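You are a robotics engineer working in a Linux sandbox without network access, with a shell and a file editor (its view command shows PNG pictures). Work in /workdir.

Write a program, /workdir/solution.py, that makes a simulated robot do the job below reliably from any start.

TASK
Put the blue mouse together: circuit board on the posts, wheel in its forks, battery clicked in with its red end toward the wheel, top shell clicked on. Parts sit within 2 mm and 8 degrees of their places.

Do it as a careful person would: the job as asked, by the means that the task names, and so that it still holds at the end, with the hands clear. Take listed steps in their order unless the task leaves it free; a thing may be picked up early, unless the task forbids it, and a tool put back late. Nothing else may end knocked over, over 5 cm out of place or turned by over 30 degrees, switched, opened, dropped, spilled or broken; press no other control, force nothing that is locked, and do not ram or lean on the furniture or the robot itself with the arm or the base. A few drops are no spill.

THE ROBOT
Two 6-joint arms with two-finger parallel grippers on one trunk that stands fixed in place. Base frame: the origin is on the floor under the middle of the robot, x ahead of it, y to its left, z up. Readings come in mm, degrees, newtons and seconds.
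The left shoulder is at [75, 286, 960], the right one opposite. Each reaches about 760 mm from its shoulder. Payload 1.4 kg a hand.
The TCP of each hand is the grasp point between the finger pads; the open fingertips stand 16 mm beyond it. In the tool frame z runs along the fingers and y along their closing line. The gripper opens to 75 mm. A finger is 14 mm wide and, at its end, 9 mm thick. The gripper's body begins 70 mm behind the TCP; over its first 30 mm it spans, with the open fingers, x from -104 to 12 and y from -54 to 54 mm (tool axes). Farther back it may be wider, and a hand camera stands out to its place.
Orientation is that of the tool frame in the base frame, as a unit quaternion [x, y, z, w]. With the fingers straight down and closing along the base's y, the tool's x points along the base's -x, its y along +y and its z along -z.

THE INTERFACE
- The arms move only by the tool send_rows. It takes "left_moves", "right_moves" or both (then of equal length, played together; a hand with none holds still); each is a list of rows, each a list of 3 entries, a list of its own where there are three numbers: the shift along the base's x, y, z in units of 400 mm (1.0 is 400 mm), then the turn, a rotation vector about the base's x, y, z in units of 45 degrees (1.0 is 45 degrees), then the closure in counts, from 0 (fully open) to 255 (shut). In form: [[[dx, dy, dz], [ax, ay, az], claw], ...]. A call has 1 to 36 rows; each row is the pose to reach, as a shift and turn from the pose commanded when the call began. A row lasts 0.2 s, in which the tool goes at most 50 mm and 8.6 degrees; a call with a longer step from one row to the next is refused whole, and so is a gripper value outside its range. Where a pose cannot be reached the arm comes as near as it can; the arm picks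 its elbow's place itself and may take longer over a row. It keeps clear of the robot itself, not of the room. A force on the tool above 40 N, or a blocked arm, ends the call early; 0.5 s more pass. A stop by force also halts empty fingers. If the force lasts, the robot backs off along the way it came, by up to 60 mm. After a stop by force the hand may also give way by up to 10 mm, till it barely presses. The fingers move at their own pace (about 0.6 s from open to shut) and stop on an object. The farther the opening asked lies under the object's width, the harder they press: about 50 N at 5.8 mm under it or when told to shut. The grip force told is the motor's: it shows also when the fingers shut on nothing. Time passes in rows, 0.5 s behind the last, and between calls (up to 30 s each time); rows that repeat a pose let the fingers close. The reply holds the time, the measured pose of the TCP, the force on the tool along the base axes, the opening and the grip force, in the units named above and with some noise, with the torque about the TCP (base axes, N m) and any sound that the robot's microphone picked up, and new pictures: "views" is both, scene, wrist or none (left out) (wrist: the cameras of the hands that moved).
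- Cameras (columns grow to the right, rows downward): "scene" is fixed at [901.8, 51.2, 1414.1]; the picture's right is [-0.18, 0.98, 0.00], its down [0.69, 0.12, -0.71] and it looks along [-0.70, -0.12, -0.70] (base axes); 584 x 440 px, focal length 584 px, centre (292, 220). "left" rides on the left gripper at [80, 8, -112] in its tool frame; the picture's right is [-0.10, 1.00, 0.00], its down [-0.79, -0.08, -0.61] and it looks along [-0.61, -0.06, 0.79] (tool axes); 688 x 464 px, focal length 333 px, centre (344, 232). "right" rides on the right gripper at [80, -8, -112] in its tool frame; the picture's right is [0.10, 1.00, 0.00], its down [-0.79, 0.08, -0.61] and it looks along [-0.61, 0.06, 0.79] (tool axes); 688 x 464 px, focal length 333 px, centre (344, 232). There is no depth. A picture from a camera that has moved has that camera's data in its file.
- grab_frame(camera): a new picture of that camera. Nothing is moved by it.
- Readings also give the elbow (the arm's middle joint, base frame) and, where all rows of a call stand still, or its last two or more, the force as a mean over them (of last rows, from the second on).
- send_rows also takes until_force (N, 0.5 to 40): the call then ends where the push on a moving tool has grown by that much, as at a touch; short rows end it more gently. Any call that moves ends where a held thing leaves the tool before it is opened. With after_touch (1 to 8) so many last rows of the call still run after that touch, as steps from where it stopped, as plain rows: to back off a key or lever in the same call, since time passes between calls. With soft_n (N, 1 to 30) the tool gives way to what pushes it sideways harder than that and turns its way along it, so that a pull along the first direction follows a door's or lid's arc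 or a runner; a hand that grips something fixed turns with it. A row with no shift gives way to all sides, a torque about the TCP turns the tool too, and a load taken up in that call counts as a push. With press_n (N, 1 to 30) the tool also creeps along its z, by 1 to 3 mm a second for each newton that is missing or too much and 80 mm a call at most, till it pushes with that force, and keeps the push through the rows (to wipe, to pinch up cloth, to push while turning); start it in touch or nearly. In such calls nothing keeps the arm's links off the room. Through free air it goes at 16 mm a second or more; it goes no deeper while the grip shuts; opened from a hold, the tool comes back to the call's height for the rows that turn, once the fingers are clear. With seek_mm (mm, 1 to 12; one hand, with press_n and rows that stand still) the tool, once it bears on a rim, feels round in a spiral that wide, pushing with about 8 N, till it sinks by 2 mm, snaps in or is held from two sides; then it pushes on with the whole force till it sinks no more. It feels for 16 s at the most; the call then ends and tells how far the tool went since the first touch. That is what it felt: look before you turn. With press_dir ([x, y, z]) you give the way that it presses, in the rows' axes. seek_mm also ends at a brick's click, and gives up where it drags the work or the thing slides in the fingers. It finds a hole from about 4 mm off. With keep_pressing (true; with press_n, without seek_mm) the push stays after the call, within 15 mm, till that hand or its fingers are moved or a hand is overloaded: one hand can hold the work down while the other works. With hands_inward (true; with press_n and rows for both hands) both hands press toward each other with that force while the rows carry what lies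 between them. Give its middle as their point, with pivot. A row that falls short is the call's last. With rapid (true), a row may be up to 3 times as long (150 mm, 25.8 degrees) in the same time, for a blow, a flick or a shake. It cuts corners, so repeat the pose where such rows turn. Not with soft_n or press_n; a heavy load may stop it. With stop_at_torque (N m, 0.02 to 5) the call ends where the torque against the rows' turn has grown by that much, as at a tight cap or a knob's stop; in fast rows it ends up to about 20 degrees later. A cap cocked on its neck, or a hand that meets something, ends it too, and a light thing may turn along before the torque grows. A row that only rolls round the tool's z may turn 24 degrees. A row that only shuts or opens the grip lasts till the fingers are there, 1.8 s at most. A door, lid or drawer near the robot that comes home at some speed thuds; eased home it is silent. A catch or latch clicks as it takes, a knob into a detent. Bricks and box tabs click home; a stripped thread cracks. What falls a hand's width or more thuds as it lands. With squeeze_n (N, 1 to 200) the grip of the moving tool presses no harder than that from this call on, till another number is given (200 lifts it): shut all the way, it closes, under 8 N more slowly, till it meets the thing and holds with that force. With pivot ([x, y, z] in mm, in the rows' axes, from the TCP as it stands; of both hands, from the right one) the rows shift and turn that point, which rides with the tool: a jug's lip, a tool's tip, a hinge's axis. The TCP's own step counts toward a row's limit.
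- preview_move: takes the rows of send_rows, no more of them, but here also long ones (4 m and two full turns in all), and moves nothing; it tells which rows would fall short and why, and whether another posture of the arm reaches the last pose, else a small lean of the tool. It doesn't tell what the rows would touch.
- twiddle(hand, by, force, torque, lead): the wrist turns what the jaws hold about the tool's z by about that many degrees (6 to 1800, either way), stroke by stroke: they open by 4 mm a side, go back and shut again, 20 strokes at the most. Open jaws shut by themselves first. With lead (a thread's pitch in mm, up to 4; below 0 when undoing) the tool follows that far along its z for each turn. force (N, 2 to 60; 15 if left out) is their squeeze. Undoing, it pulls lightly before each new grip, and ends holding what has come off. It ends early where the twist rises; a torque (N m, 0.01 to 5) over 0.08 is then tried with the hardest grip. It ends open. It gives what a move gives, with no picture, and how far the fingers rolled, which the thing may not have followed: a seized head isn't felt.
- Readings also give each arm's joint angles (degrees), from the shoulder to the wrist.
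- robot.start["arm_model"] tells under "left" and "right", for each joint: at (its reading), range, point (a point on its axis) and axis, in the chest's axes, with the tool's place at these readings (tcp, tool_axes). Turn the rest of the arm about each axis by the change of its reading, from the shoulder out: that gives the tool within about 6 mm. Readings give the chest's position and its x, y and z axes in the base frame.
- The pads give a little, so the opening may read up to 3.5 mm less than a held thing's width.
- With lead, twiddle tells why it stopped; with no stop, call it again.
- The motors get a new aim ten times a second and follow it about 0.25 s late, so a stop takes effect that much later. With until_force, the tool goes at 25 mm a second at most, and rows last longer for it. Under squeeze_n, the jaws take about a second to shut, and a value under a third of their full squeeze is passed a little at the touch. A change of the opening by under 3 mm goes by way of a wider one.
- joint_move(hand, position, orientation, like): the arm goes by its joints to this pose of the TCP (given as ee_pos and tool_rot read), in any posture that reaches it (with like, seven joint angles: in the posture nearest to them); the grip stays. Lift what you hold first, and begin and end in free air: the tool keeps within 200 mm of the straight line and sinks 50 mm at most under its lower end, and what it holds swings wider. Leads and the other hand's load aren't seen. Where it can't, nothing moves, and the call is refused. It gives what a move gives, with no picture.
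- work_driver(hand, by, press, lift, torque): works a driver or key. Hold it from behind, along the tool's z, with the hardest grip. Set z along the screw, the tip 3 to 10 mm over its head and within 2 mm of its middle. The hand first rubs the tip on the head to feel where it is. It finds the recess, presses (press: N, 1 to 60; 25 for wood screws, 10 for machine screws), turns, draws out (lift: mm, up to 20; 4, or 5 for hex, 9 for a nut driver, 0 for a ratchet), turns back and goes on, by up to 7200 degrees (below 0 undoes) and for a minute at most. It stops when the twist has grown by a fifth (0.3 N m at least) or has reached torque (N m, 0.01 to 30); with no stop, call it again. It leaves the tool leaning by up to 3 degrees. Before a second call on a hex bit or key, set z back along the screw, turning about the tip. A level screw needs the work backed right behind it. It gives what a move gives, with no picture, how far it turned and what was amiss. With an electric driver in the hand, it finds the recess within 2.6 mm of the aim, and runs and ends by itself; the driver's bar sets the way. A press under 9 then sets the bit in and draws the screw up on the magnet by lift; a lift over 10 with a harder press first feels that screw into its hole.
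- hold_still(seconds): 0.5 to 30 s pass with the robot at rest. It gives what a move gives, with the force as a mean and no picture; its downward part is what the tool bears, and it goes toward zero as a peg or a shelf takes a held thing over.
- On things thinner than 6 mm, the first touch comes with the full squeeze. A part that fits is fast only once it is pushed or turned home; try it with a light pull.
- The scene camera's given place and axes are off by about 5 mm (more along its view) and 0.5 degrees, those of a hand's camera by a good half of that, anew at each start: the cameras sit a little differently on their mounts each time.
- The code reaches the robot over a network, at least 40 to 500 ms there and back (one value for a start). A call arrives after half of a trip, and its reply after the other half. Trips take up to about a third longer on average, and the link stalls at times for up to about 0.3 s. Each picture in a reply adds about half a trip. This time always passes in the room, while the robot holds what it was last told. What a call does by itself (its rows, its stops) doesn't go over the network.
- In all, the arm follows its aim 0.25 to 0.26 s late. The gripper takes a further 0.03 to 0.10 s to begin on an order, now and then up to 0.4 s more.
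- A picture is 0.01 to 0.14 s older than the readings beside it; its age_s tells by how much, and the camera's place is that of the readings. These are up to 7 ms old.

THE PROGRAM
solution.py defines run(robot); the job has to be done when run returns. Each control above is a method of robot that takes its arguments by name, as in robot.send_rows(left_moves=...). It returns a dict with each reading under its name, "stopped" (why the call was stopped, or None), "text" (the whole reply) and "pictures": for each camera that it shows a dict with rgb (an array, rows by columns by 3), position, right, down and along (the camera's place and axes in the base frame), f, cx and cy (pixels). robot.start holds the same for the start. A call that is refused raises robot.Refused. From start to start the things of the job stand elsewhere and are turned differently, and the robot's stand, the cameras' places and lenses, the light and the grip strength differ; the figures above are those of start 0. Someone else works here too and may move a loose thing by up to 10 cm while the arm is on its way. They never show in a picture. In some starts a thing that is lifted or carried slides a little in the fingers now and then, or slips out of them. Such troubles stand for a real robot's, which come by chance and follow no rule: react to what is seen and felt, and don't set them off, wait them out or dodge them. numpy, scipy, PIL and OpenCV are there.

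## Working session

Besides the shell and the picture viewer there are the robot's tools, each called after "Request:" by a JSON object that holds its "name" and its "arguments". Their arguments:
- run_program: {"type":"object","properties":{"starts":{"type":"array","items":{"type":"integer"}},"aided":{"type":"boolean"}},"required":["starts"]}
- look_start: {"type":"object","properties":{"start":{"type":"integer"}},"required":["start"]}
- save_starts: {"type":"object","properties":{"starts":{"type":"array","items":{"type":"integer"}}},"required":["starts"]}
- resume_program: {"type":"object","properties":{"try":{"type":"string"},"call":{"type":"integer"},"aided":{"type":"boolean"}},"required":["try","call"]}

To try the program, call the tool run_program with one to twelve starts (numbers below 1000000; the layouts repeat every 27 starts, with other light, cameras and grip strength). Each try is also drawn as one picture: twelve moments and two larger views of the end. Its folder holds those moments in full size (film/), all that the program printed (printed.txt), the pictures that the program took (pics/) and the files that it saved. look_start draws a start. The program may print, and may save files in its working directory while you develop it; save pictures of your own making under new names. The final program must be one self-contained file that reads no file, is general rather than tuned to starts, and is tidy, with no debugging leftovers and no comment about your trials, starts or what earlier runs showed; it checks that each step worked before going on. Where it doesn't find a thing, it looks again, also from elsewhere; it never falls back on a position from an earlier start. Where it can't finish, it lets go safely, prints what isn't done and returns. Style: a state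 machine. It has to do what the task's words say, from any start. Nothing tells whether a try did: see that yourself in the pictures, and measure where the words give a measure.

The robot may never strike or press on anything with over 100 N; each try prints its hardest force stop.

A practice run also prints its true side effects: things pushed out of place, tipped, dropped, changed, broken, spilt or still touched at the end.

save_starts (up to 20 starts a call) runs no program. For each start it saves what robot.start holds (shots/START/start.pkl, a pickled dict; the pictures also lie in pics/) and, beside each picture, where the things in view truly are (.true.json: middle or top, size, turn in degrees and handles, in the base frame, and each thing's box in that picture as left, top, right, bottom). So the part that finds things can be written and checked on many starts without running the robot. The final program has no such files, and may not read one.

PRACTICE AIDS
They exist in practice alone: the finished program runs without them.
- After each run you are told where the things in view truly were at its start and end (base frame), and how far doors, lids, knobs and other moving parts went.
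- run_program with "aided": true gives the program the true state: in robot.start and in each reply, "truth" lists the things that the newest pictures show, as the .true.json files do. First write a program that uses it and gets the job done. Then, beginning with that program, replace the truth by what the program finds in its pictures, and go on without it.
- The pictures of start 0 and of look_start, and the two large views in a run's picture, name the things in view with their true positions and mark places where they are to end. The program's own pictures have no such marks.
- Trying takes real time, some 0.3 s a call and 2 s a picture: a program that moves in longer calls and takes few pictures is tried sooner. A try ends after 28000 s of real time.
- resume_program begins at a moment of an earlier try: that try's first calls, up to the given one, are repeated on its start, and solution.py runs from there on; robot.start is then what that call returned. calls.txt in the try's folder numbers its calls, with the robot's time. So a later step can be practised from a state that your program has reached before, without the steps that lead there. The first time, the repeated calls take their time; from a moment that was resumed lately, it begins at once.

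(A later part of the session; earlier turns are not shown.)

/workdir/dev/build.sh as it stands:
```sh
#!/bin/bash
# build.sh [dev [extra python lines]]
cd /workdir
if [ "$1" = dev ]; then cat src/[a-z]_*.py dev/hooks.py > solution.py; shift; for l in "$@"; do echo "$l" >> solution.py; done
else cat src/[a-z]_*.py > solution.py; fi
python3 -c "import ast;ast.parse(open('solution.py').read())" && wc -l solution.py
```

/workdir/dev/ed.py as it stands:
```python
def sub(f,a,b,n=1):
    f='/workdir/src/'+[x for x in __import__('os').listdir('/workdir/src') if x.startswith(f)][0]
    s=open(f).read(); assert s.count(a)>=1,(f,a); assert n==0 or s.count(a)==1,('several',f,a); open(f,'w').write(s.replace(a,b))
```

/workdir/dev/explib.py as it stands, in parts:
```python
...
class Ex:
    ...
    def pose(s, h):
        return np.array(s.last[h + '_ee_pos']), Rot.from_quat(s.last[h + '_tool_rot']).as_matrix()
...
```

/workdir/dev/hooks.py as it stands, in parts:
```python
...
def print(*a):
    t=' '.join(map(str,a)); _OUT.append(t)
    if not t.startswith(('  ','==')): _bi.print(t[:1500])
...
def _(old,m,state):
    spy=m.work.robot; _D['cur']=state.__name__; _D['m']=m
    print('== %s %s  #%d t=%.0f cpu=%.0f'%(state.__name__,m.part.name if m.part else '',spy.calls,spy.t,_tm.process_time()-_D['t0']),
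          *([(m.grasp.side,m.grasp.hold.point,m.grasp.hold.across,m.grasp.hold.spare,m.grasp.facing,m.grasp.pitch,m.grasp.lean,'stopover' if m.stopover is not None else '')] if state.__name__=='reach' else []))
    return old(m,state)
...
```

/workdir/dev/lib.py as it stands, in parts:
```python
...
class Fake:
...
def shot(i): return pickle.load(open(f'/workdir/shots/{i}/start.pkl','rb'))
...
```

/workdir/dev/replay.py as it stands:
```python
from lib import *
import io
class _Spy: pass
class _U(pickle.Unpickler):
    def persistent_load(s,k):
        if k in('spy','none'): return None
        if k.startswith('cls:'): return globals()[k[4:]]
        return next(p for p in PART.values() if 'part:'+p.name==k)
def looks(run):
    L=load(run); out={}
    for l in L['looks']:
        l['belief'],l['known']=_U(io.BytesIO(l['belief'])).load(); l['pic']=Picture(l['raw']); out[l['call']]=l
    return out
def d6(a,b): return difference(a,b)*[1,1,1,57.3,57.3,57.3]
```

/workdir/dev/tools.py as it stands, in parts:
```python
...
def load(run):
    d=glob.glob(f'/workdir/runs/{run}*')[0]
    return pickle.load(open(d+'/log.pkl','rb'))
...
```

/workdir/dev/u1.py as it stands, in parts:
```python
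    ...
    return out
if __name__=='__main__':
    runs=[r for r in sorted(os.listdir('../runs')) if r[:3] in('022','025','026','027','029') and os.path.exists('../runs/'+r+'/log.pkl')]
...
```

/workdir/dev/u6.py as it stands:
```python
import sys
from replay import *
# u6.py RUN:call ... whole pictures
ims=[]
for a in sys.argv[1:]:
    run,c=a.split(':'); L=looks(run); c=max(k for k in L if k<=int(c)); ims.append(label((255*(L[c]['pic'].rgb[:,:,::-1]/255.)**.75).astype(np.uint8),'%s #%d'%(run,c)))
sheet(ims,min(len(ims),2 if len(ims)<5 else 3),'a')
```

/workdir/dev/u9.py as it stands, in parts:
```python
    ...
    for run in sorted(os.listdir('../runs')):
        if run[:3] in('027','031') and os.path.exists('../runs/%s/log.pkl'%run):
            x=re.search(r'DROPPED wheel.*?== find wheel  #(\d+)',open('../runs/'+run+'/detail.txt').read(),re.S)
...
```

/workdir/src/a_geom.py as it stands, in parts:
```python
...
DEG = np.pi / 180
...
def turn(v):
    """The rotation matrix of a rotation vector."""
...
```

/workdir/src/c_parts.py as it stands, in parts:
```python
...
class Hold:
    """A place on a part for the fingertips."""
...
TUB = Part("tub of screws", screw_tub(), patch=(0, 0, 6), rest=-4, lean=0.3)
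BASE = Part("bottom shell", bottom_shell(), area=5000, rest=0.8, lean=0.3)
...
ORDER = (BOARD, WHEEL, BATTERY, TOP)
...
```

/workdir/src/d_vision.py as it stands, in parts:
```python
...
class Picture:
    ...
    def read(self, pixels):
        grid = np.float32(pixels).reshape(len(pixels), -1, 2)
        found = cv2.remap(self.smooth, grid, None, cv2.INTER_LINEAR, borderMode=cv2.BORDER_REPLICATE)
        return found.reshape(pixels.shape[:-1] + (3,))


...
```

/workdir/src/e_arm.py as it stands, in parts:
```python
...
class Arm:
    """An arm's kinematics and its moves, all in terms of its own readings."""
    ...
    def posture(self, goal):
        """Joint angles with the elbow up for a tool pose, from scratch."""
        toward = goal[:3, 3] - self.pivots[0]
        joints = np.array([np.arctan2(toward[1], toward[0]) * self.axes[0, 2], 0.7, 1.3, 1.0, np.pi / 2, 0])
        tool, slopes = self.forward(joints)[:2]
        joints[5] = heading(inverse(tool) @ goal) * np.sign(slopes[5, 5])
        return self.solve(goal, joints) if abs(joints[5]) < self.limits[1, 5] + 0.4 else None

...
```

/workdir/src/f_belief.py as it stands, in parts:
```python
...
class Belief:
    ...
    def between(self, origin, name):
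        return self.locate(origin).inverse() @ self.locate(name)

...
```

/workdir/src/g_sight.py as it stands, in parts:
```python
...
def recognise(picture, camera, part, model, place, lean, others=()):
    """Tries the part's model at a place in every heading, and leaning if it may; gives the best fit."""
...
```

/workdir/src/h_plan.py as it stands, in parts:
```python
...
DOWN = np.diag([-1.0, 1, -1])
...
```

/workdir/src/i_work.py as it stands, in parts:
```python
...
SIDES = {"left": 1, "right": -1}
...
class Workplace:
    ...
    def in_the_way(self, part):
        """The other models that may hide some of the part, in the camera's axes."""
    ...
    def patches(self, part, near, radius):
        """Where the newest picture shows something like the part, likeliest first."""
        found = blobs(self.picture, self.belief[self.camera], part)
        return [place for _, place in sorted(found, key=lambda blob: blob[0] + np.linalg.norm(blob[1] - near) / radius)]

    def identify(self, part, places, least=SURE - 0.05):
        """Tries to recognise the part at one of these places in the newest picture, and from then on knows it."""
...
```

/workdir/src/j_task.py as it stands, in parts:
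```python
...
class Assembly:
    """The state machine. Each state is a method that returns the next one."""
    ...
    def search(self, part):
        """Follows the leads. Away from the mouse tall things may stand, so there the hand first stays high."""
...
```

```bash
cd /workdir/dev; python3 - <<'EOF'
from replay import *
s=shot(0); a=Arm(Fake(s),'left'); print(a.limits/DEG)
for p in ((250,310,980),(220,370,1020),(250,370,1000),(250,380,990),(240,380,1000),(260,380,1010),(250,400,1000)):
    print(p,a.posture(pose(p,DOWN))/DEG)
EOF
sed -n 128,243p ../runs/032_start64/detail.txt | grep -v "look #\|tub of\|battery\|top shell\|grip #\|bottom sh" | sed 's/  */ /g; s/\[ /[/g' | cut -c1-150; python3 show.py 032_start64 wheel 66 78 109 123
```

```text
[[-148.  -88.    2.  -88.    2. -118.]
 [ 173.  118.  175.   88.  178.  118.]]
(250, 310, 980) [ -2.45  -8.28 112.24  76.03  90.    -2.46]
(220, 370, 1020) [-18.95 -11.6  105.83  85.77  90.   -18.95]
(250, 370, 1000) [-16.66  -5.95 105.66  80.28  90.   -16.66]
(250, 380, 990) [-18.88  -5.39 107.44  77.95  90.   -18.88]
(240, 380, 1000) [-19.66  -7.33 106.88  80.45  90.   -19.66]
(260, 380, 1010) [-18.16  -3.04 100.72  82.32  90.   -18.16]
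(250, 400, 1000) [-23.14  -3.73 103.65  80.08  90.   -23.15]
== choose wheel #64 t=119 cpu=10
== find wheel #64 t=119 cpu=10
 travel #65 left [445.3 162.5 879.4] miss [0.5 -0.8 1.9] q [19. 35. 83. 54. 90. 2.] F [0.8 0.2 -0.2]
 recognise wheel [436.3 168. 777. ] 0.88 n119 [436.9 167.1 775.6] 0.7s
 wheel ok *0.88 s0.2 d3.3 n119 [-40.8 -10. -12.5 -40. 56.6 62.9] 0.2s
== plan wheel #66 t=123 cpu=12
== reach wheel #66 t=123 cpu=18 ('left', (0, 0, 0), 1, True, -1, 65, 55, 'stopover')
 travel #68 left [433.2 174.9 834.1] miss [0.6 -2.1 0.8] q [22. 20. 119. 21. 83. -78.] F [2.1 -0.5 -0.8]
 wheel ok *0.82 s0.7 d1.5 n114 [-43.7 -7.6 -12.4 -39.7 57.2 63.6] 0.1s
 shift #70 asked [-1.2 -2.9 -23.2] went [0.9 -2.1 -20.5] twist 0.4 lead [-1.5 -1.8 -1.9] F [-0. -0.2 0.7] op 34.0
 shift #71 asked [-2. -1. -4.7] went [-1.3 -2.5 -4.9] twist 0.3 lead [-2.1 -0.3 -1.7] F [-0.1 0.5 0.9] op 34.0
 shift #72 asked [-0.8 1.3 0. ] went [-1.9 1.5 -1.3] twist 0.3 lead [-1.1 -0.6 -0.4] F [0.9 -0.6 0.2] op 34.0
 wheel ok *0.77 s0.9 d1.9 n125 [-43.7 -7.6 -12.6 -39.8 57.2 63.4] 0.1s
 shift #74 asked [1.3 1.1 -17.4] went [1.1 0.8 -14.9] twist 0.4 lead [-0.7 0.7 -2.9] F [-0.1 -0.1 0.9] op 34.0
 shift #75 asked [0.3 0.3 -4. ] went [0.7 0.4 -0.8] twist 0.2 lead [-1. 0.6 -6.2] F [-1.8 0. 4. ] op 34.4
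 wheel ok *0.72 s2.0 d1.6 n130 [-43.6 -7.6 -12.7 -39.9 57.1 63.3] 0.1s
 exert #77 0 went [-0.1 -0. 0.2] lead [0.1 0. -0.2] F [0.1 0. 0.1] op 34.3 
Setback with the wheel: something is in the fingers' way.
== recover wheel #77 t=151 cpu=19
 shift #79 asked [0. 0. 44.9] went [-0.3 -0.5 41.6] twist 0.3 lead [0.5 0.6 3.1] F [1.1 -0.2 -1.1] op 34.2
== choose wheel #79 t=155 cpu=19
== find wheel #79 t=155 cpu=19
 travel #80 left [434.7 168.5 880.6] miss [0.4 0.7 -2.2] q [15. 38. 77. 66. 89. 47.] F [-2.8 0.6 -0.3]
 recognise wheel [434.9 171.2 777. ] 0.83 n95 [436.1 172.3 774.8] 0.7s
 wheel ok *0.84 s0.2 d3.5 n92 [-45.7 -5.6 -12.8 -40.5 55.6 64.9] 0.2s
== plan wheel #81 t=160 cpu=20
== reach wheel #81 t=160 cpu=26 ('right', (0, 0, 0), 1, True, -1, 85, -55, 'stopover')
 travel #82 left [220. 370. 1020.] miss [0.6 0.1 0.7] q [-19. -10. 105. 87. 90. -18.] F [-1. -0.9 -1.4]
 travel #85 right [433.2 165.9 857.9] miss [-0.6 1. 3.2] q [57. 61. 47. 51. 97. -98.] F [1.8 2.9 -0. ]
 wheel ok *0.90 s0.2 d0.1 n107 [-43.8 -7.6 -12.5 -40.9 55.9 65.2] 0.1s
 shift #87 asked [-7.8 10.2 -37.8] went [-7.5 6.9 -38.9] twist 0.8 lead [0.5 2.1 4.2] F [0.2 -0.4 -0.1] op 34.2
 shift #88 asked [-1.1 4. -2.8] went [0.8 6.4 5.2] twist 1.2 lead [-1.1 0.1 -3.8] F [-0.7 -1.8 0.3] op 34.2
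 shift #89 asked [-1.8 -1.8 -7.5] went [-1.9 -2.9 -10.1] twist 0.4 lead [-1.1 1.1 -1.2] F [0.5 0.7 0.1] op 34.2
 wheel ok *0.79 s1.4 d2.1 n134 [-43.8 -7.5 -12.5 -40.3 55.6 65.8] 0.1s
 shift #91 asked [0.7 0.7 -15.7] went [2.4 -0.2 -12.7] twist 0.1 lead [-1.1 0.2 -4.4] F [-0.7 -0.8 1.5] op 34.2
 shift #92 asked [-1.5 0.8 -4.3] went [-0.4 0.3 -0.2] twist 0.2 lead [-2.1 0.7 -8.5] F [-0.2 -1.1 2.5] op 34.2
 wheel ok *0.75 s1.0 d2.0 n144 [-43.9 -7.5 -12.6 -40.2 55.7 66. ] 0.0s
 exert #94 0 went [1.5 -1.8 0.7] lead [-1.5 1.7 -0.7] F [-0.4 -0.9 -0.3] op 34.2 
Setback with the wheel: something is in the fingers' way.
== recover wheel #94 t=197 cpu=28
 shift #96 asked [0. 0. 44.2] went [-1.1 -1. 36.3] twist 0.4 lead [-0.4 2.6 7.2] F [-0.3 -0.9 -1.3] op 34.2
== choose wheel #96 t=201 cpu=28
== find wheel #96 t=201 cpu=28
 travel #98 right [220. -370. 1020.] miss [-0.9 1.1 -0.1] q [-18. -12. 107. 83. 89. -17.] F [1.4 0.4 1.1]
 travel #99 left [434.2 169.2 880.5] miss [-0.4 -2.2 -3.7] q [22. 38. 77. 66. 89. -45.] F [0.5 -0.1 1. ]
 recognise wheel [434.9 167.2 777. ] 0.90 n98 [433.6 164.7 774.7] 0.6s
 wheel ok *0.89 s0.3 d3.8 n98 [-42.5 -10.4 -13.1 -42.2 55.7 65.7] 0.2s
== plan wheel #100 t=214 cpu=29
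== reach wheel #100 t=214 cpu=37 ('left', (0, 0, 0), 1, True, 1, -65, 0, 'stopover')
 travel #102 left [433.3 166.6 835.4] miss [0.5 0.3 -1.4] q [15. 41. 82. 58. 89. 45.] F [-0.8 0.2 -0. ]
 wheel ok *0.81 s0.4 d0.4 n98 [-43.8 -7.7 -12.5 -42. 55.7 66. ] 0.1s
 shift #104 asked [1.8 3.3 -25.8] went [2.4 1.8 -24.8] twist 0.3 lead [0.1 1.9 -2.3] F [-0. -0.1 0.8] op 34.2
 shift #105 asked [-0.3 1.7 -3.5] went [0.8 2.6 -3.1] twist 0.2 lead [-0.9 1. -2.7] F [-0.5 -0.1 0.6] op 34.2
 wheel ok *0.74 s1.0 d0.9 n132 [-43.8 -7.7 -12.4 -42.2 56.3 66.2] 0.1s
 shift #107 asked [-0.6 -0.7 -18.5] went [0.3 -0.2 -8.8] twist 0.2 lead [-1.9 0.2 -12.5] F [1.3 -0.5 7.2] op 34.2
 wheel ok *0.75 s0.8 d1.2 n140 [-43.9 -7.7 -12.5 -42.3 56.8 66.4] 0.0s
 exert #109 0 went [0.1 -0.3 0.5] lead [-0.1 0.4 -0.5] F [1. -0.4 -0.5] op 34.2 
Setback with the wheel: something is in the fingers' way.
== recover wheel #109 t=241 cpu=38
 shift #111 asked [0. 0. 27.4] went [-2.8 -0.1 22.9] twist 0.4 lead [2.7 0.4 4. ] F [-0.1 0.2 -1.1] op 34.2
== choose wheel #111 t=244 cpu=38
== find wheel #111 t=244 cpu=38
 travel #112 left [432.6 168.5 880.6] miss [-0. -0.2 0.8] q [18. 42. 72. 68. 89. 1.] F [-0.3 0.2 -0.4]
 recognise wheel [433.5 167.1 777. ] 0.90 n105 [433.8 166.2 775.1] 0.6s
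 wheel ok *0.89 s0.2 d2.9 n106 [-42.9 -9.2 -12.5 -39.5 56.3 62.8] 0.2s
== plan wheel #113 t=248 cpu=40
== reach wheel #113 t=248 cpu=48 ('left', (0, 0, 0), 1, True, -1, 65, 30, 'stopover')
 travel #115 left [433.3 171.2 833.8] miss [-0.4 -1.4 1. ] q [22. 25. 111. 35. 84. -103.] F [1.5 -0.5 -0.2]
 wheel ok *0.80 s0.7 d1.4 n111 [-43.7 -7.7 -12.8 -39.5 57.4 63.4] 0.1s
 shift #117 asked [-2.6 -1.9 -23.5] went [-1. -1.6 -18.9] twist 0.6 lead [-1.4 -1.1 -3.5] F [0.1 0.2 1. ] op 34.9
 shift #118 asked [-1.7 -0.5 -6.5] went [-3. -0.9 -8.2] twist 0.2 lead [-0.1 -0.6 -1.7] F [-1. 0.7 -0.4] op 34.9
 wheel ok *0.76 s1.3 d1.3 n124 [-43.7 -7.7 -12.7 -39.6 57.8 63.5] 0.1s
 shift #120 asked [1.4 0.7 -16.9] went [3.5 0.4 -14.9] twist 0.2 lead [-1.7 0.4 -3.8] F [-0.5 0. 1.3] op 34.9
 shift #121 asked [-1.8 0.3 -3.5] went [0. 0.1 -0.2] twist 0.2 lead [-3.4 0.7 -7.1] F [0.5 -0.7 5.7] op 34.9
 wheel ok *0.68 s1.4 d1.2 n131 [-43.7 -7.7 -12.8 -39.7 57.9 63.5] 0.1s
 exert #123 0 went [0.5 0.2 0.3] lead [-0.5 -0.2 -0.3] F [0.8 0.1 0.2] op 34.9 
Setback with the wheel: something is in the fingers' way.Traceback (most recent call last):
  File "/workdir/dev/show.py", line 6, in <module>
    l=L[c]; b=l['belief']; pic=l['pic']; side=l['camera'].split()[0]
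      ~^^^
KeyError: 78
```

```bash
cd /workdir/dev && cat > /tmp/e4.py <<'EOF'
from ed import sub
sub('i', 'pose((220, 370 * SIDES[self.side], 1020), DOWN)', 'pose((250, 360 * SIDES[self.side], 1005), turn(-15 * DEG * Y) @ DOWN)')
sub('c', 'Hold((0, 0, 0), 24.2, 10, 3, across=1', 'Hold((0, 0, 0), 24.2, 9, 4.5, across=1')
EOF
PYTHONPATH=. python3 /tmp/e4.py; python3 - <<'EOF'
from replay import *
s=shot(0); a=Arm(Fake(s),'left')
print(a.posture(pose((250,360,1005),turn(-15*DEG*Y)@DOWN))/DEG)
EOF
sed -n 535,566p ../runs/032_start64/detail.txt | grep -v "grip #" | sed 's/  */ /g; s/\[ /[/g' | cut -c1-130;  grep -A3 "== inspect battery" ../runs/032_start64/detail.txt | head; ls ../runs/032_start64/ ../runs/032_start64/pics | head -20; ls ../runs/032_start64/pics | tail -3
```

```text
[-17.58 -19.61 114.23  71.05  85.51 -17.02]
Setback with the battery: dropped on purpose.
== recover battery #287 t=626 cpu=105
 shift #289 asked [0. 0. 14.4] went [-0.3 -0.6 10.3] twist 0.3 lead [1.3 -0.5 4.1] F [-0.4 0.1 -0.4] op 25.1
== choose battery #289 t=630 cpu=105
== find battery #289 t=630 cpu=105
 travel #290 left [497.5 83.6 872.6] miss [0.6 -2. 4.7] q [25. 57. 45. 69. 89. 1.] F [1.7 -0.4 -0.8]
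 look #291 left camera fingers *0.63 s0.3 d0.0 n278
 recognise battery [545.8 41.1 771. ] 0.03 n29 [529.4 29.4 774.2] 0.4s
 recognise battery [514.6 75.1 773.4] 0.01 n103 [526.8 58.5 782.5] 0.6s
 travel #292 left [220. 370. 1020.] miss [-0.7 -0.8 0.4] q [-20. -10. 104. 87. 89. -18.] F [-1. -0.7 -1.7]
 travel #294 left [506.5 60. 865.4] miss [0.5 1.1 -1.9] q [27. 49. 62. 50. 89. 1.] F [-1.1 0.6 0.5]
 look #295 left camera fingers 0.46 s0.2 d0.1 n279
 recognise battery [546.8 41.8 771. ] 0.04 n18 [532.2 27.8 773.9] 0.4s
 recognise battery [538.3 43. 771. ] 0.33 n48 [530.2 31.6 775.6] 0.5s
 travel #296 left [425.6 125.2 950.1] miss [2.2 2.9 2.3] q [25. 32. 70. 69. 89. 1.] F [1.1 -0.7 0.1]
 look #297 left camera fingers 0.55 s0.2 d0.0 n280
 travel #298 left [362.3 282.5 950.1] miss [-2. 0.4 -0.6] q [3. 10. 100. 62. 89. 1.] F [1.9 -0.2 0.9]
 look #299 left camera fingers *0.69 s0.3 d0.0 n278
 travel #300 left [491.7 416.3 945.2] miss [0.7 2.7 -3.7] q [-16. 32. 72. 58. 89. 1.] F [-3. -0.8 -0.9]
 look #301 left camera fingers 0.52 s0.6 d0.0 n277
 recognise battery [579.8 412.7 771. ] 0.03 n68 [582.7 416.1 764. ] 0.6s
 recognise battery [554.6 433.2 771. ] 0.03 n77 [571.8 418. 774.4] 0.7s
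 travel #302 left [407.9 -15.6 941.5] miss [1.3 0.5 -2. ] q [41. 38. 63. 60. 89. 1.] F [-0.6 0.3 0. ]
 look #303 left camera fingers 0.35 s0.4 d0.0 n278
 travel #304 left [601.4 61.4 912.5] miss [1.8 -0.4 -4. ] q [23. 49. 56. 35. 89. 1.] F [-0.1 0. 0.1]
 look #305 left camera fingers *0.86 s0.3 d0.1 n279
 recognise battery [712. 12.7 771. ] 0.03 n87 [705.3 16.9 765.9] 0.7s
 travel #306 left [279.3 131.3 950.1] miss [-2.5 0.1 -0.4] q [36. 4. 107. 61. 89. 0.] F [1.6 -0.8 0.4]
 look #307 left camera fingers 0.56 s0.2 d0.0 n280
 travel #308 left [505.2 133.4 941.5] miss [2.2 0. -2.7] q [20. 39. 61. 61. 89. 1.] F [-1.9 0.5 -1. ]
 look #309 left camera fingers 0.50 s0.4 d0.1 n276
== inspect battery  #422 t=921 cpu=139
    look #423 left camera fingers *1.01 s0.6 d0.2 n277
      bottom shell  ok  *0.62 s2.8 d1.6 n1214 [455.5 108.9 767.5] 0.1s
      circuit board ok  *0.77 s0.9 d0.2 n283 [-0.5 -0.2  0.  -0.5  0.1  0.9] 0.1s
../runs/032_start64/:
calls.txt
detail.txt
film
film.png
fits0.jpg
fits1.jpg
fits10.jpg
fits11.jpg
fits12.jpg
fits2.jpg
fits3.jpg
fits4.jpg
fits5.jpg
fits6.jpg
fits7.jpg
fits8.jpg
fits9.jpg
log.pkl
pics
553_right.png
558_right.json
558_right.png
```

```bash
cd /workdir/dev; python3 u6.py 032_start64:291 032_start64:295 032_start64:316 032_start64:423
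```

```text
(no output)
```

View /workdir/view/a.png

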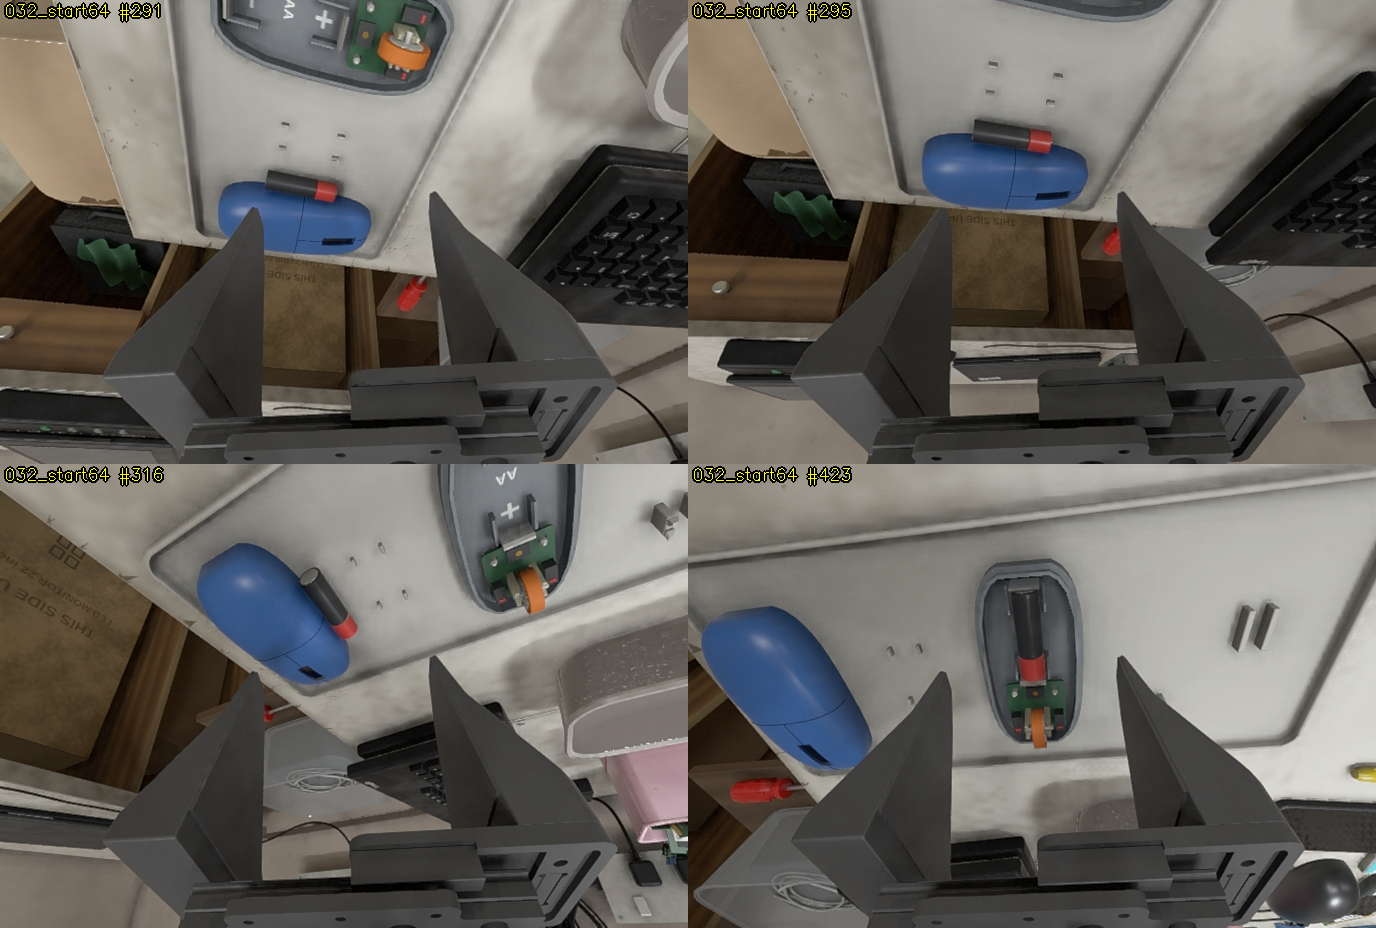

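```bash
cd /workdir; sed -n 60,175p src/d_vision.py; sed -n 1,48p src/g_sight.py
```

```text
    def read(self, pixels):
        grid = np.float32(pixels).reshape(len(pixels), -1, 2)
        found = cv2.remap(self.smooth, grid, None, cv2.INTER_LINEAR, borderMode=cv2.BORDER_REPLICATE)
        return found.reshape(pixels.shape[:-1] + (3,))


class Drawing:
    """What a picture should show of some models, each at a pose in the camera's axes."""

    def __init__(self, picture, placed):
        self.picture = picture
        up = picture.frame[2, :3]
        corners, normals, colours, owners = [], [], [], []
        for index, (model, frame) in enumerate(placed):
            points = apply(frame, model.points)[model.faces]
            normal = model.normals @ frame[:3, :3].T
            shown = ((points[:, 0] * normal).sum(1) < 0) & (points[:, :, 2].min(1) > 5)
            light = 0.6 + 0.4 * np.clip(normal[shown] @ up, 0, 1)
            corners.append(points[shown])
            normals.append(normal[shown])
            colours.append(model.colours[shown] * light[:, None])
            owners.append(np.full(shown.sum(), index))
        corners, self.normals = np.concatenate(corners), np.concatenate(normals)
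        self.colours = np.vstack(colours + [BACKGROUND])
        self.owners = np.concatenate(owners + [[-1]])
        self.offsets = (corners[:, 0] * self.normals).sum(1)
        self.flat = picture.project(corners)
        self.sides = np.roll(self.flat, 1, axis=1) - self.flat
        self.low, self.high = self.flat.min(1), self.flat.max(1)

    def cast(self, pixels):
        """The nearest face at each pixel (-1 for none) and its depth."""
        order = np.argsort(pixels[:, 1])
        first, last = np.searchsorted(pixels[order, 1], [self.low[:, 1], self.high[:, 1]])
        face, rank = spread_out(last - first)
        row = order[first[face] + rank]
        near = (pixels[row, 0] >= self.low[face, 0]) & (pixels[row, 0] <= self.high[face, 0])
        row, face = row[near], face[near]
        a, b = self.flat[face] - pixels[row, None], self.sides[face]
        inside = (a[..., 0] * b[..., 1] >= a[..., 1] * b[..., 0]).all(1)
        row, face = row[inside], face[inside]
        depth = self.offsets[face] / (self.picture.ray(pixels[row]) * self.normals[face]).sum(1)
        order = np.argsort(-depth)
        faces, depths = np.full(len(pixels), -1), np.full(len(pixels), np.inf)
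        faces[row[order]], depths[row[order]] = face[order], depth[order]
        return faces, depths

    def likeness(self):
        """How well the tints of the first model agree with the picture's, up to 1."""
        own = self.owners[:-1] == 0
        spans = np.linspace(self.low[own].min(0), self.high[own].max(0), 30)
        pixels = np.stack(np.meshgrid(*spans.T), -1).reshape(-1, 2)
        faces = self.cast(pixels)[0]
        shown = (self.owners[faces] == 0) & self.picture.contains(pixels)
        columns, rows = np.round(pixels[shown]).astype(int).T
        colours = np.array([self.picture.balanced[rows, columns], self.colours[faces[shown]]])
        brightness = colours.mean(2, keepdims=True)
        tints = (colours - brightness) / (brightness + 12)
        seen, wanted = unit((tints / np.sqrt((tints ** 2).sum(2, keepdims=True) + 0.1)).reshape(2, tints[0].size))
        return seen @ wanted


class Edges:
    """Points on a model's visible edges, with the colour step that each should show."""

    def __init__(self, picture, model, frame, others=(), spacing=2.5, least=10.0):
        points = apply(frame, model.points)
        facing = ((points[model.faces[:, 0]] * (model.normals @ frame[:3, :3].T)).sum(1) < 0)[model.sides]
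        ends = model.edges[(facing[:, 0] != facing[:, 1]) | (facing[:, 0] & model.sharp)]
        is_seam = np.r_[np.zeros(len(ends), bool), np.ones(len(model.lines), bool)]
        ends = np.vstack([ends, model.lines])
        flat = picture.project(points)
        along = flat[ends[:, 1]] - flat[ends[:, 0]]
        length = np.minimum(np.linalg.norm(along, axis=1), 1000) * (points[ends, 2].min(1) > 5)
        counts = np.diff(np.round(np.r_[0, np.cumsum(length)] / spacing)).astype(int)
        edge, rank = spread_out(counts)
        share = (rank + 0.5) / counts[edge]
        ends, is_seam = ends[edge], is_seam[edge]
        own = model.points[ends[:, 0]] * (1 - share[:, None]) + model.points[ends[:, 1]] * share[:, None]
        seen = apply(frame, own)
        pixels = picture.project(seen)
        normals = unit(along[edge][:, ::-1] * (-1, 1))
        drawing = Drawing(picture, [(model, frame), *others])
        behind, depth_behind = drawing.cast(pixels - 0.35 * normals)
        ahead, depth_ahead = drawing.cast(pixels + 0.35 * normals)
        step = drawing.colours[ahead] - drawing.colours[behind]
        step[is_seam] = -0.5 * drawing.colours[ahead[is_seam]]
        contrast = np.linalg.norm(step, axis=1)
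        slack = np.where(is_seam, 1.5, 0.4)
        keep = picture.contains(pixels) & (contrast > least) & (
            np.maximum(depth_behind, depth_ahead) > seen[:, 2] - slack)
        self.points, self.pixels, self.normals, self.is_seam = own[keep], pixels[keep], normals[keep], is_seam[keep]
        self.contrast, step = contrast[keep], step[keep]
        self.brightness = (drawing.colours[ahead] + drawing.colours[behind])[keep].mean(1) / 2
        tint = step - step.mean(1, keepdims=True)
        tinted = np.clip((np.linalg.norm(tint, axis=1, keepdims=True) - 15) / 25, 0, 1) * ~self.is_seam[:, None]
        self.step = unit(step - 0.75 * tinted * (step - tint))
        self.picture, self.drawing = picture, drawing

    def __len__(self):
        return len(self.points)

    def scan(self, reach):
        """Measures how well the expected step shows across each edge point, every half pixel."""
        steps = np.arange(-reach - 1.5, reach + 1.6, 0.5)
        across = self.pixels[:, None] + steps[None, :, None] * self.normals[:, None]
        side = self.normals[:, None, ::-1] * (-1, 1)
        colours = sum(self.picture.read(across + k * side) for k in (-1, 0, 1)) / 3
        level = (colours * self.step[:, None]).sum(2)
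        slope = level[:, 4:-2] - level[:, 2:-4]
        ridge = level[:, 3:-3] - np.maximum(level[:, :-6], level[:, 6:])
        self.response = np.maximum(np.where(self.is_seam[:, None], ridge, slope), 0)
        self.steps = steps[3:-3]
        left, mid, right = self.response[:, :-2], self.response[:, 1:-1], self.response[:, 2:]
        is_peak = (mid > left) & (mid >= right)
# ---------------------------------------------------------------- seeing things

FIT_NOISE = spreads(0.15, 0.25)
# Scores of a fit: enough where the thing is expected, enough anywhere, and beyond doubt.
PLAUSIBLE, SURE, CLEAR = 0.31, 0.39, 0.6


class Sighting:
    """The best fit of a thing's model in a picture, given what is believed plus some slack."""

    def __init__(self, belief, picture, camera, name, model, others=(), slack=0.0):
        self.belief, self.picture, self.camera, self.name = belief, picture, camera, name
        self.model, self.others, self.slack = model, others, slack
        link = belief.between(camera, name)
        self.guess = link.frame
        along = np.r_[self.guess[:3, 3] @ self.guess[:3, :3], 0, 0, 0] * model.size_doubt
        self.noise = FIT_NOISE + np.outer(along, along)
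        self.doubt = belief.doubt(link) + self.noise + slack
        self.firmness = np.linalg.inv(self.doubt)
        self.fit, self.score, self.surprise = None, 0.0, 0.0

    @property
    def merit(self):
        return self.score - 0.002 * self.surprise ** 2

    def settle(self, frame, levels, reaches=(5, 3, 2)):
        """Refines a start from coarse to fine, and keeps the result if it is the best so far."""
        for level in levels:
            fit = refine(level, self.model, frame, self.others, reaches, (self.guess, self.firmness))
            frame, reaches = fit.frame, (2.5, 2)
        step = difference(self.guess, frame)
        surprise = float(np.sqrt(step @ self.firmness @ step))
        if self.fit is None or fit.score - 0.002 * surprise ** 2 > self.merit:
            self.fit, self.score, self.surprise = fit, fit.score, surprise

    def seek(self):
        """Tries the expected pose, then the shifts, turns and distances that the doubt allows."""
        depth = max(self.guess[2, 3], 50)
        blur = np.sqrt(np.trace(self.doubt[:3, :3]) / 3)
        levels = self.picture.pyramid(self.model.length * self.picture.focal / depth)
        self.settle(self.guess, [self.picture], (4, 2))
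        if self.score < CLEAR or blur > 1.5:
            for start in self.starts(levels[0], blur / depth):
                self.settle(start, levels)
        for corner in itertools.product((-1.3, 1.3), repeat=3):
            if self.score < CLEAR - 0.1 and blur > 1:
                start = nudge(self.guess, np.linalg.cholesky(self.doubt)[:, :3] @ corner)
                self.settle(slide(levels[-2:][0], self.model, start, self.others, 6)[0], levels[-2:])
```

```bash
cd /workdir/dev && cat > /tmp/e5.py <<'EOF'
from ed import sub
sub('i', '''        """The other models that may hide some of the part, in the camera's axes."""
''', '''        """The other models that may hide some of the part, in the camera's axes.

        A fallen part may lie right against them, so they are then set back along the line of sight.
        """
        depth = 1.08 if part in self.fallen and self.belief.parents.get(part.name) == "bench" else 1
''')
sub('i', '''        return [(model, self.belief.between(self.camera, name).frame) for model, name in others]
''', '''        return [(model, self.belief.between(self.camera, name).frame * depth) for model, name in others]
''')
EOF
PYTHONPATH=. python3 /tmp/e5.py; cat > u10.py <<'EOF'
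from u1 import *
import re,time
class R:
    def __init__(s,start): s.start=start
def revive(run,L,l):
    m=Assembly(R(L['start'])); w=m.work; w.belief=m.belief=copy.deepcopy(l['belief']); w.arms=w.belief.arms
    w.known={p for p in (TUB,BASE,*ORDER) if p.name in l['known']}; w.seated=tuple(p for p in ORDER if p.name in l['seated'])
    w.picture,w.camera,w.side=l['pic'],l['camera'],l['camera'].split()[0]
    return m,w
def job(run):
    txt=open('../runs/'+run+'/detail.txt').read(); L=load(run); LL=looks(run); out=[]
    for name in re.findall(r'DROPPED (.*?) f=',txt):
        part=next(p for p in ORDER if p.name==name); c0=int(re.search(r'DROPPED %s.*?== find %s  #(\d+)'%(name,name),txt,re.S).group(1))
        cs=[c for c in LL if c>c0 and LL[c]['state']=='find' and name not in LL[c]['seated']][:3]
        for c in cs:
            res=[]
            for parent in (BASE.name,'bench'):
                m,w=revive(run,L,LL[c]); w.fallen.add(part); w.known.discard(part); w.belief.parents[name]=parent
                places=w.patches(part,m.home,60)[:1]
                if not places: continue
                f=recognise(w.picture,w.belief[w.camera],part,part.model,places[0],20,w.in_the_way(part))
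                ok=w.identify(part,places); res.append('%.2f n%d %s'%(f.score,f.count,ok))
            if res: out.append('%s %s #%d '%(run,name,c)+' | '.join(res))
    return '\n'.join(out)
if __name__=='__main__':
    A=[r for r in sorted(os.listdir('../runs')) if r[:3] in('027','030','031','032') and os.path.exists('../runs/%s/log.pkl'%r)]
    with Pool(4) as p: print('\n'.join(p.map(job,A)))
EOF
python3 u10.py
```

```text
031_start54 wheel #107 0.85 n99 True | 0.85 n99 True
031_start54 battery #163 0.76 n115 True | 0.75 n117 True
031_start57 wheel #69 0.84 n122 True | 0.84 n122 True
031_start57 wheel #71 0.82 n100 True | 0.82 n100 True
031_start57 wheel #85 0.88 n99 True | 0.88 n99 True
031_start59 wheel #61 0.56 n81 True | 0.56 n81 True
031_start59 battery #119 0.77 n88 True | 0.77 n88 True
031_start62 wheel #62 0.79 n100 True | 0.80 n111 True
031_start62 wheel #78 0.85 n74 True | 0.82 n90 True
031_start62 wheel #90 0.88 n105 True | 0.88 n107 True
031_start64 wheel #62 0.84 n140 True | 0.84 n140 True
031_start64 wheel #64 0.85 n110 True | 0.85 n110 True
031_start64 wheel #66 0.86 n108 True | 0.86 n108 True
031_start66 wheel #64 0.81 n117 True | 0.81 n117 True
031_start66 wheel #78 0.86 n95 True | 0.86 n95 True
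031_start66 wheel #94 0.85 n98 True | 0.85 n98 True
032_start57 wheel #85 0.85 n71 True | 0.85 n71 True
032_start57 wheel #117 0.90 n103 True | 0.90 n103 True
032_start57 wheel #146 0.66 n75 True | 0.66 n75 True
032_start57 battery #210 0.84 n125 True | 0.84 n125 True
032_start57 battery #238 0.78 n106 True | 0.78 n106 True
032_start62 wheel #90 0.22 n39 False | 0.22 n39 False
032_start62 wheel #93 0.21 n54 False | 0.21 n54 False
032_start62 battery #220 0.82 n128 True | 0.82 n128 True
032_start62 battery #249 0.82 n103 True | 0.82 n103 True
032_start64 wheel #66 0.88 n119 True | 0.88 n119 True
032_start64 wheel #81 0.83 n95 True | 0.83 n95 True
032_start64 wheel #100 0.90 n98 True | 0.90 n98 True
032_start64 battery #291 0.03 n29 False | 0.48 n84 True
032_start64 battery #295 0.04 n18 False | 0.41 n100 True
032_start64 battery #297 0.78 n31 False | 0.45 n57 True
032_start66 wheel #71 0.79 n76 True | 0.79 n76 True
032_start66 wheel #76 0.80 n86 True | 0.80 n86 True
032_start66 wheel #81 0.78 n84 True | 0.78 n84 True
```

```bash
cd /workdir; dev/build.sh dev
```

```text
2020 solution.py
```

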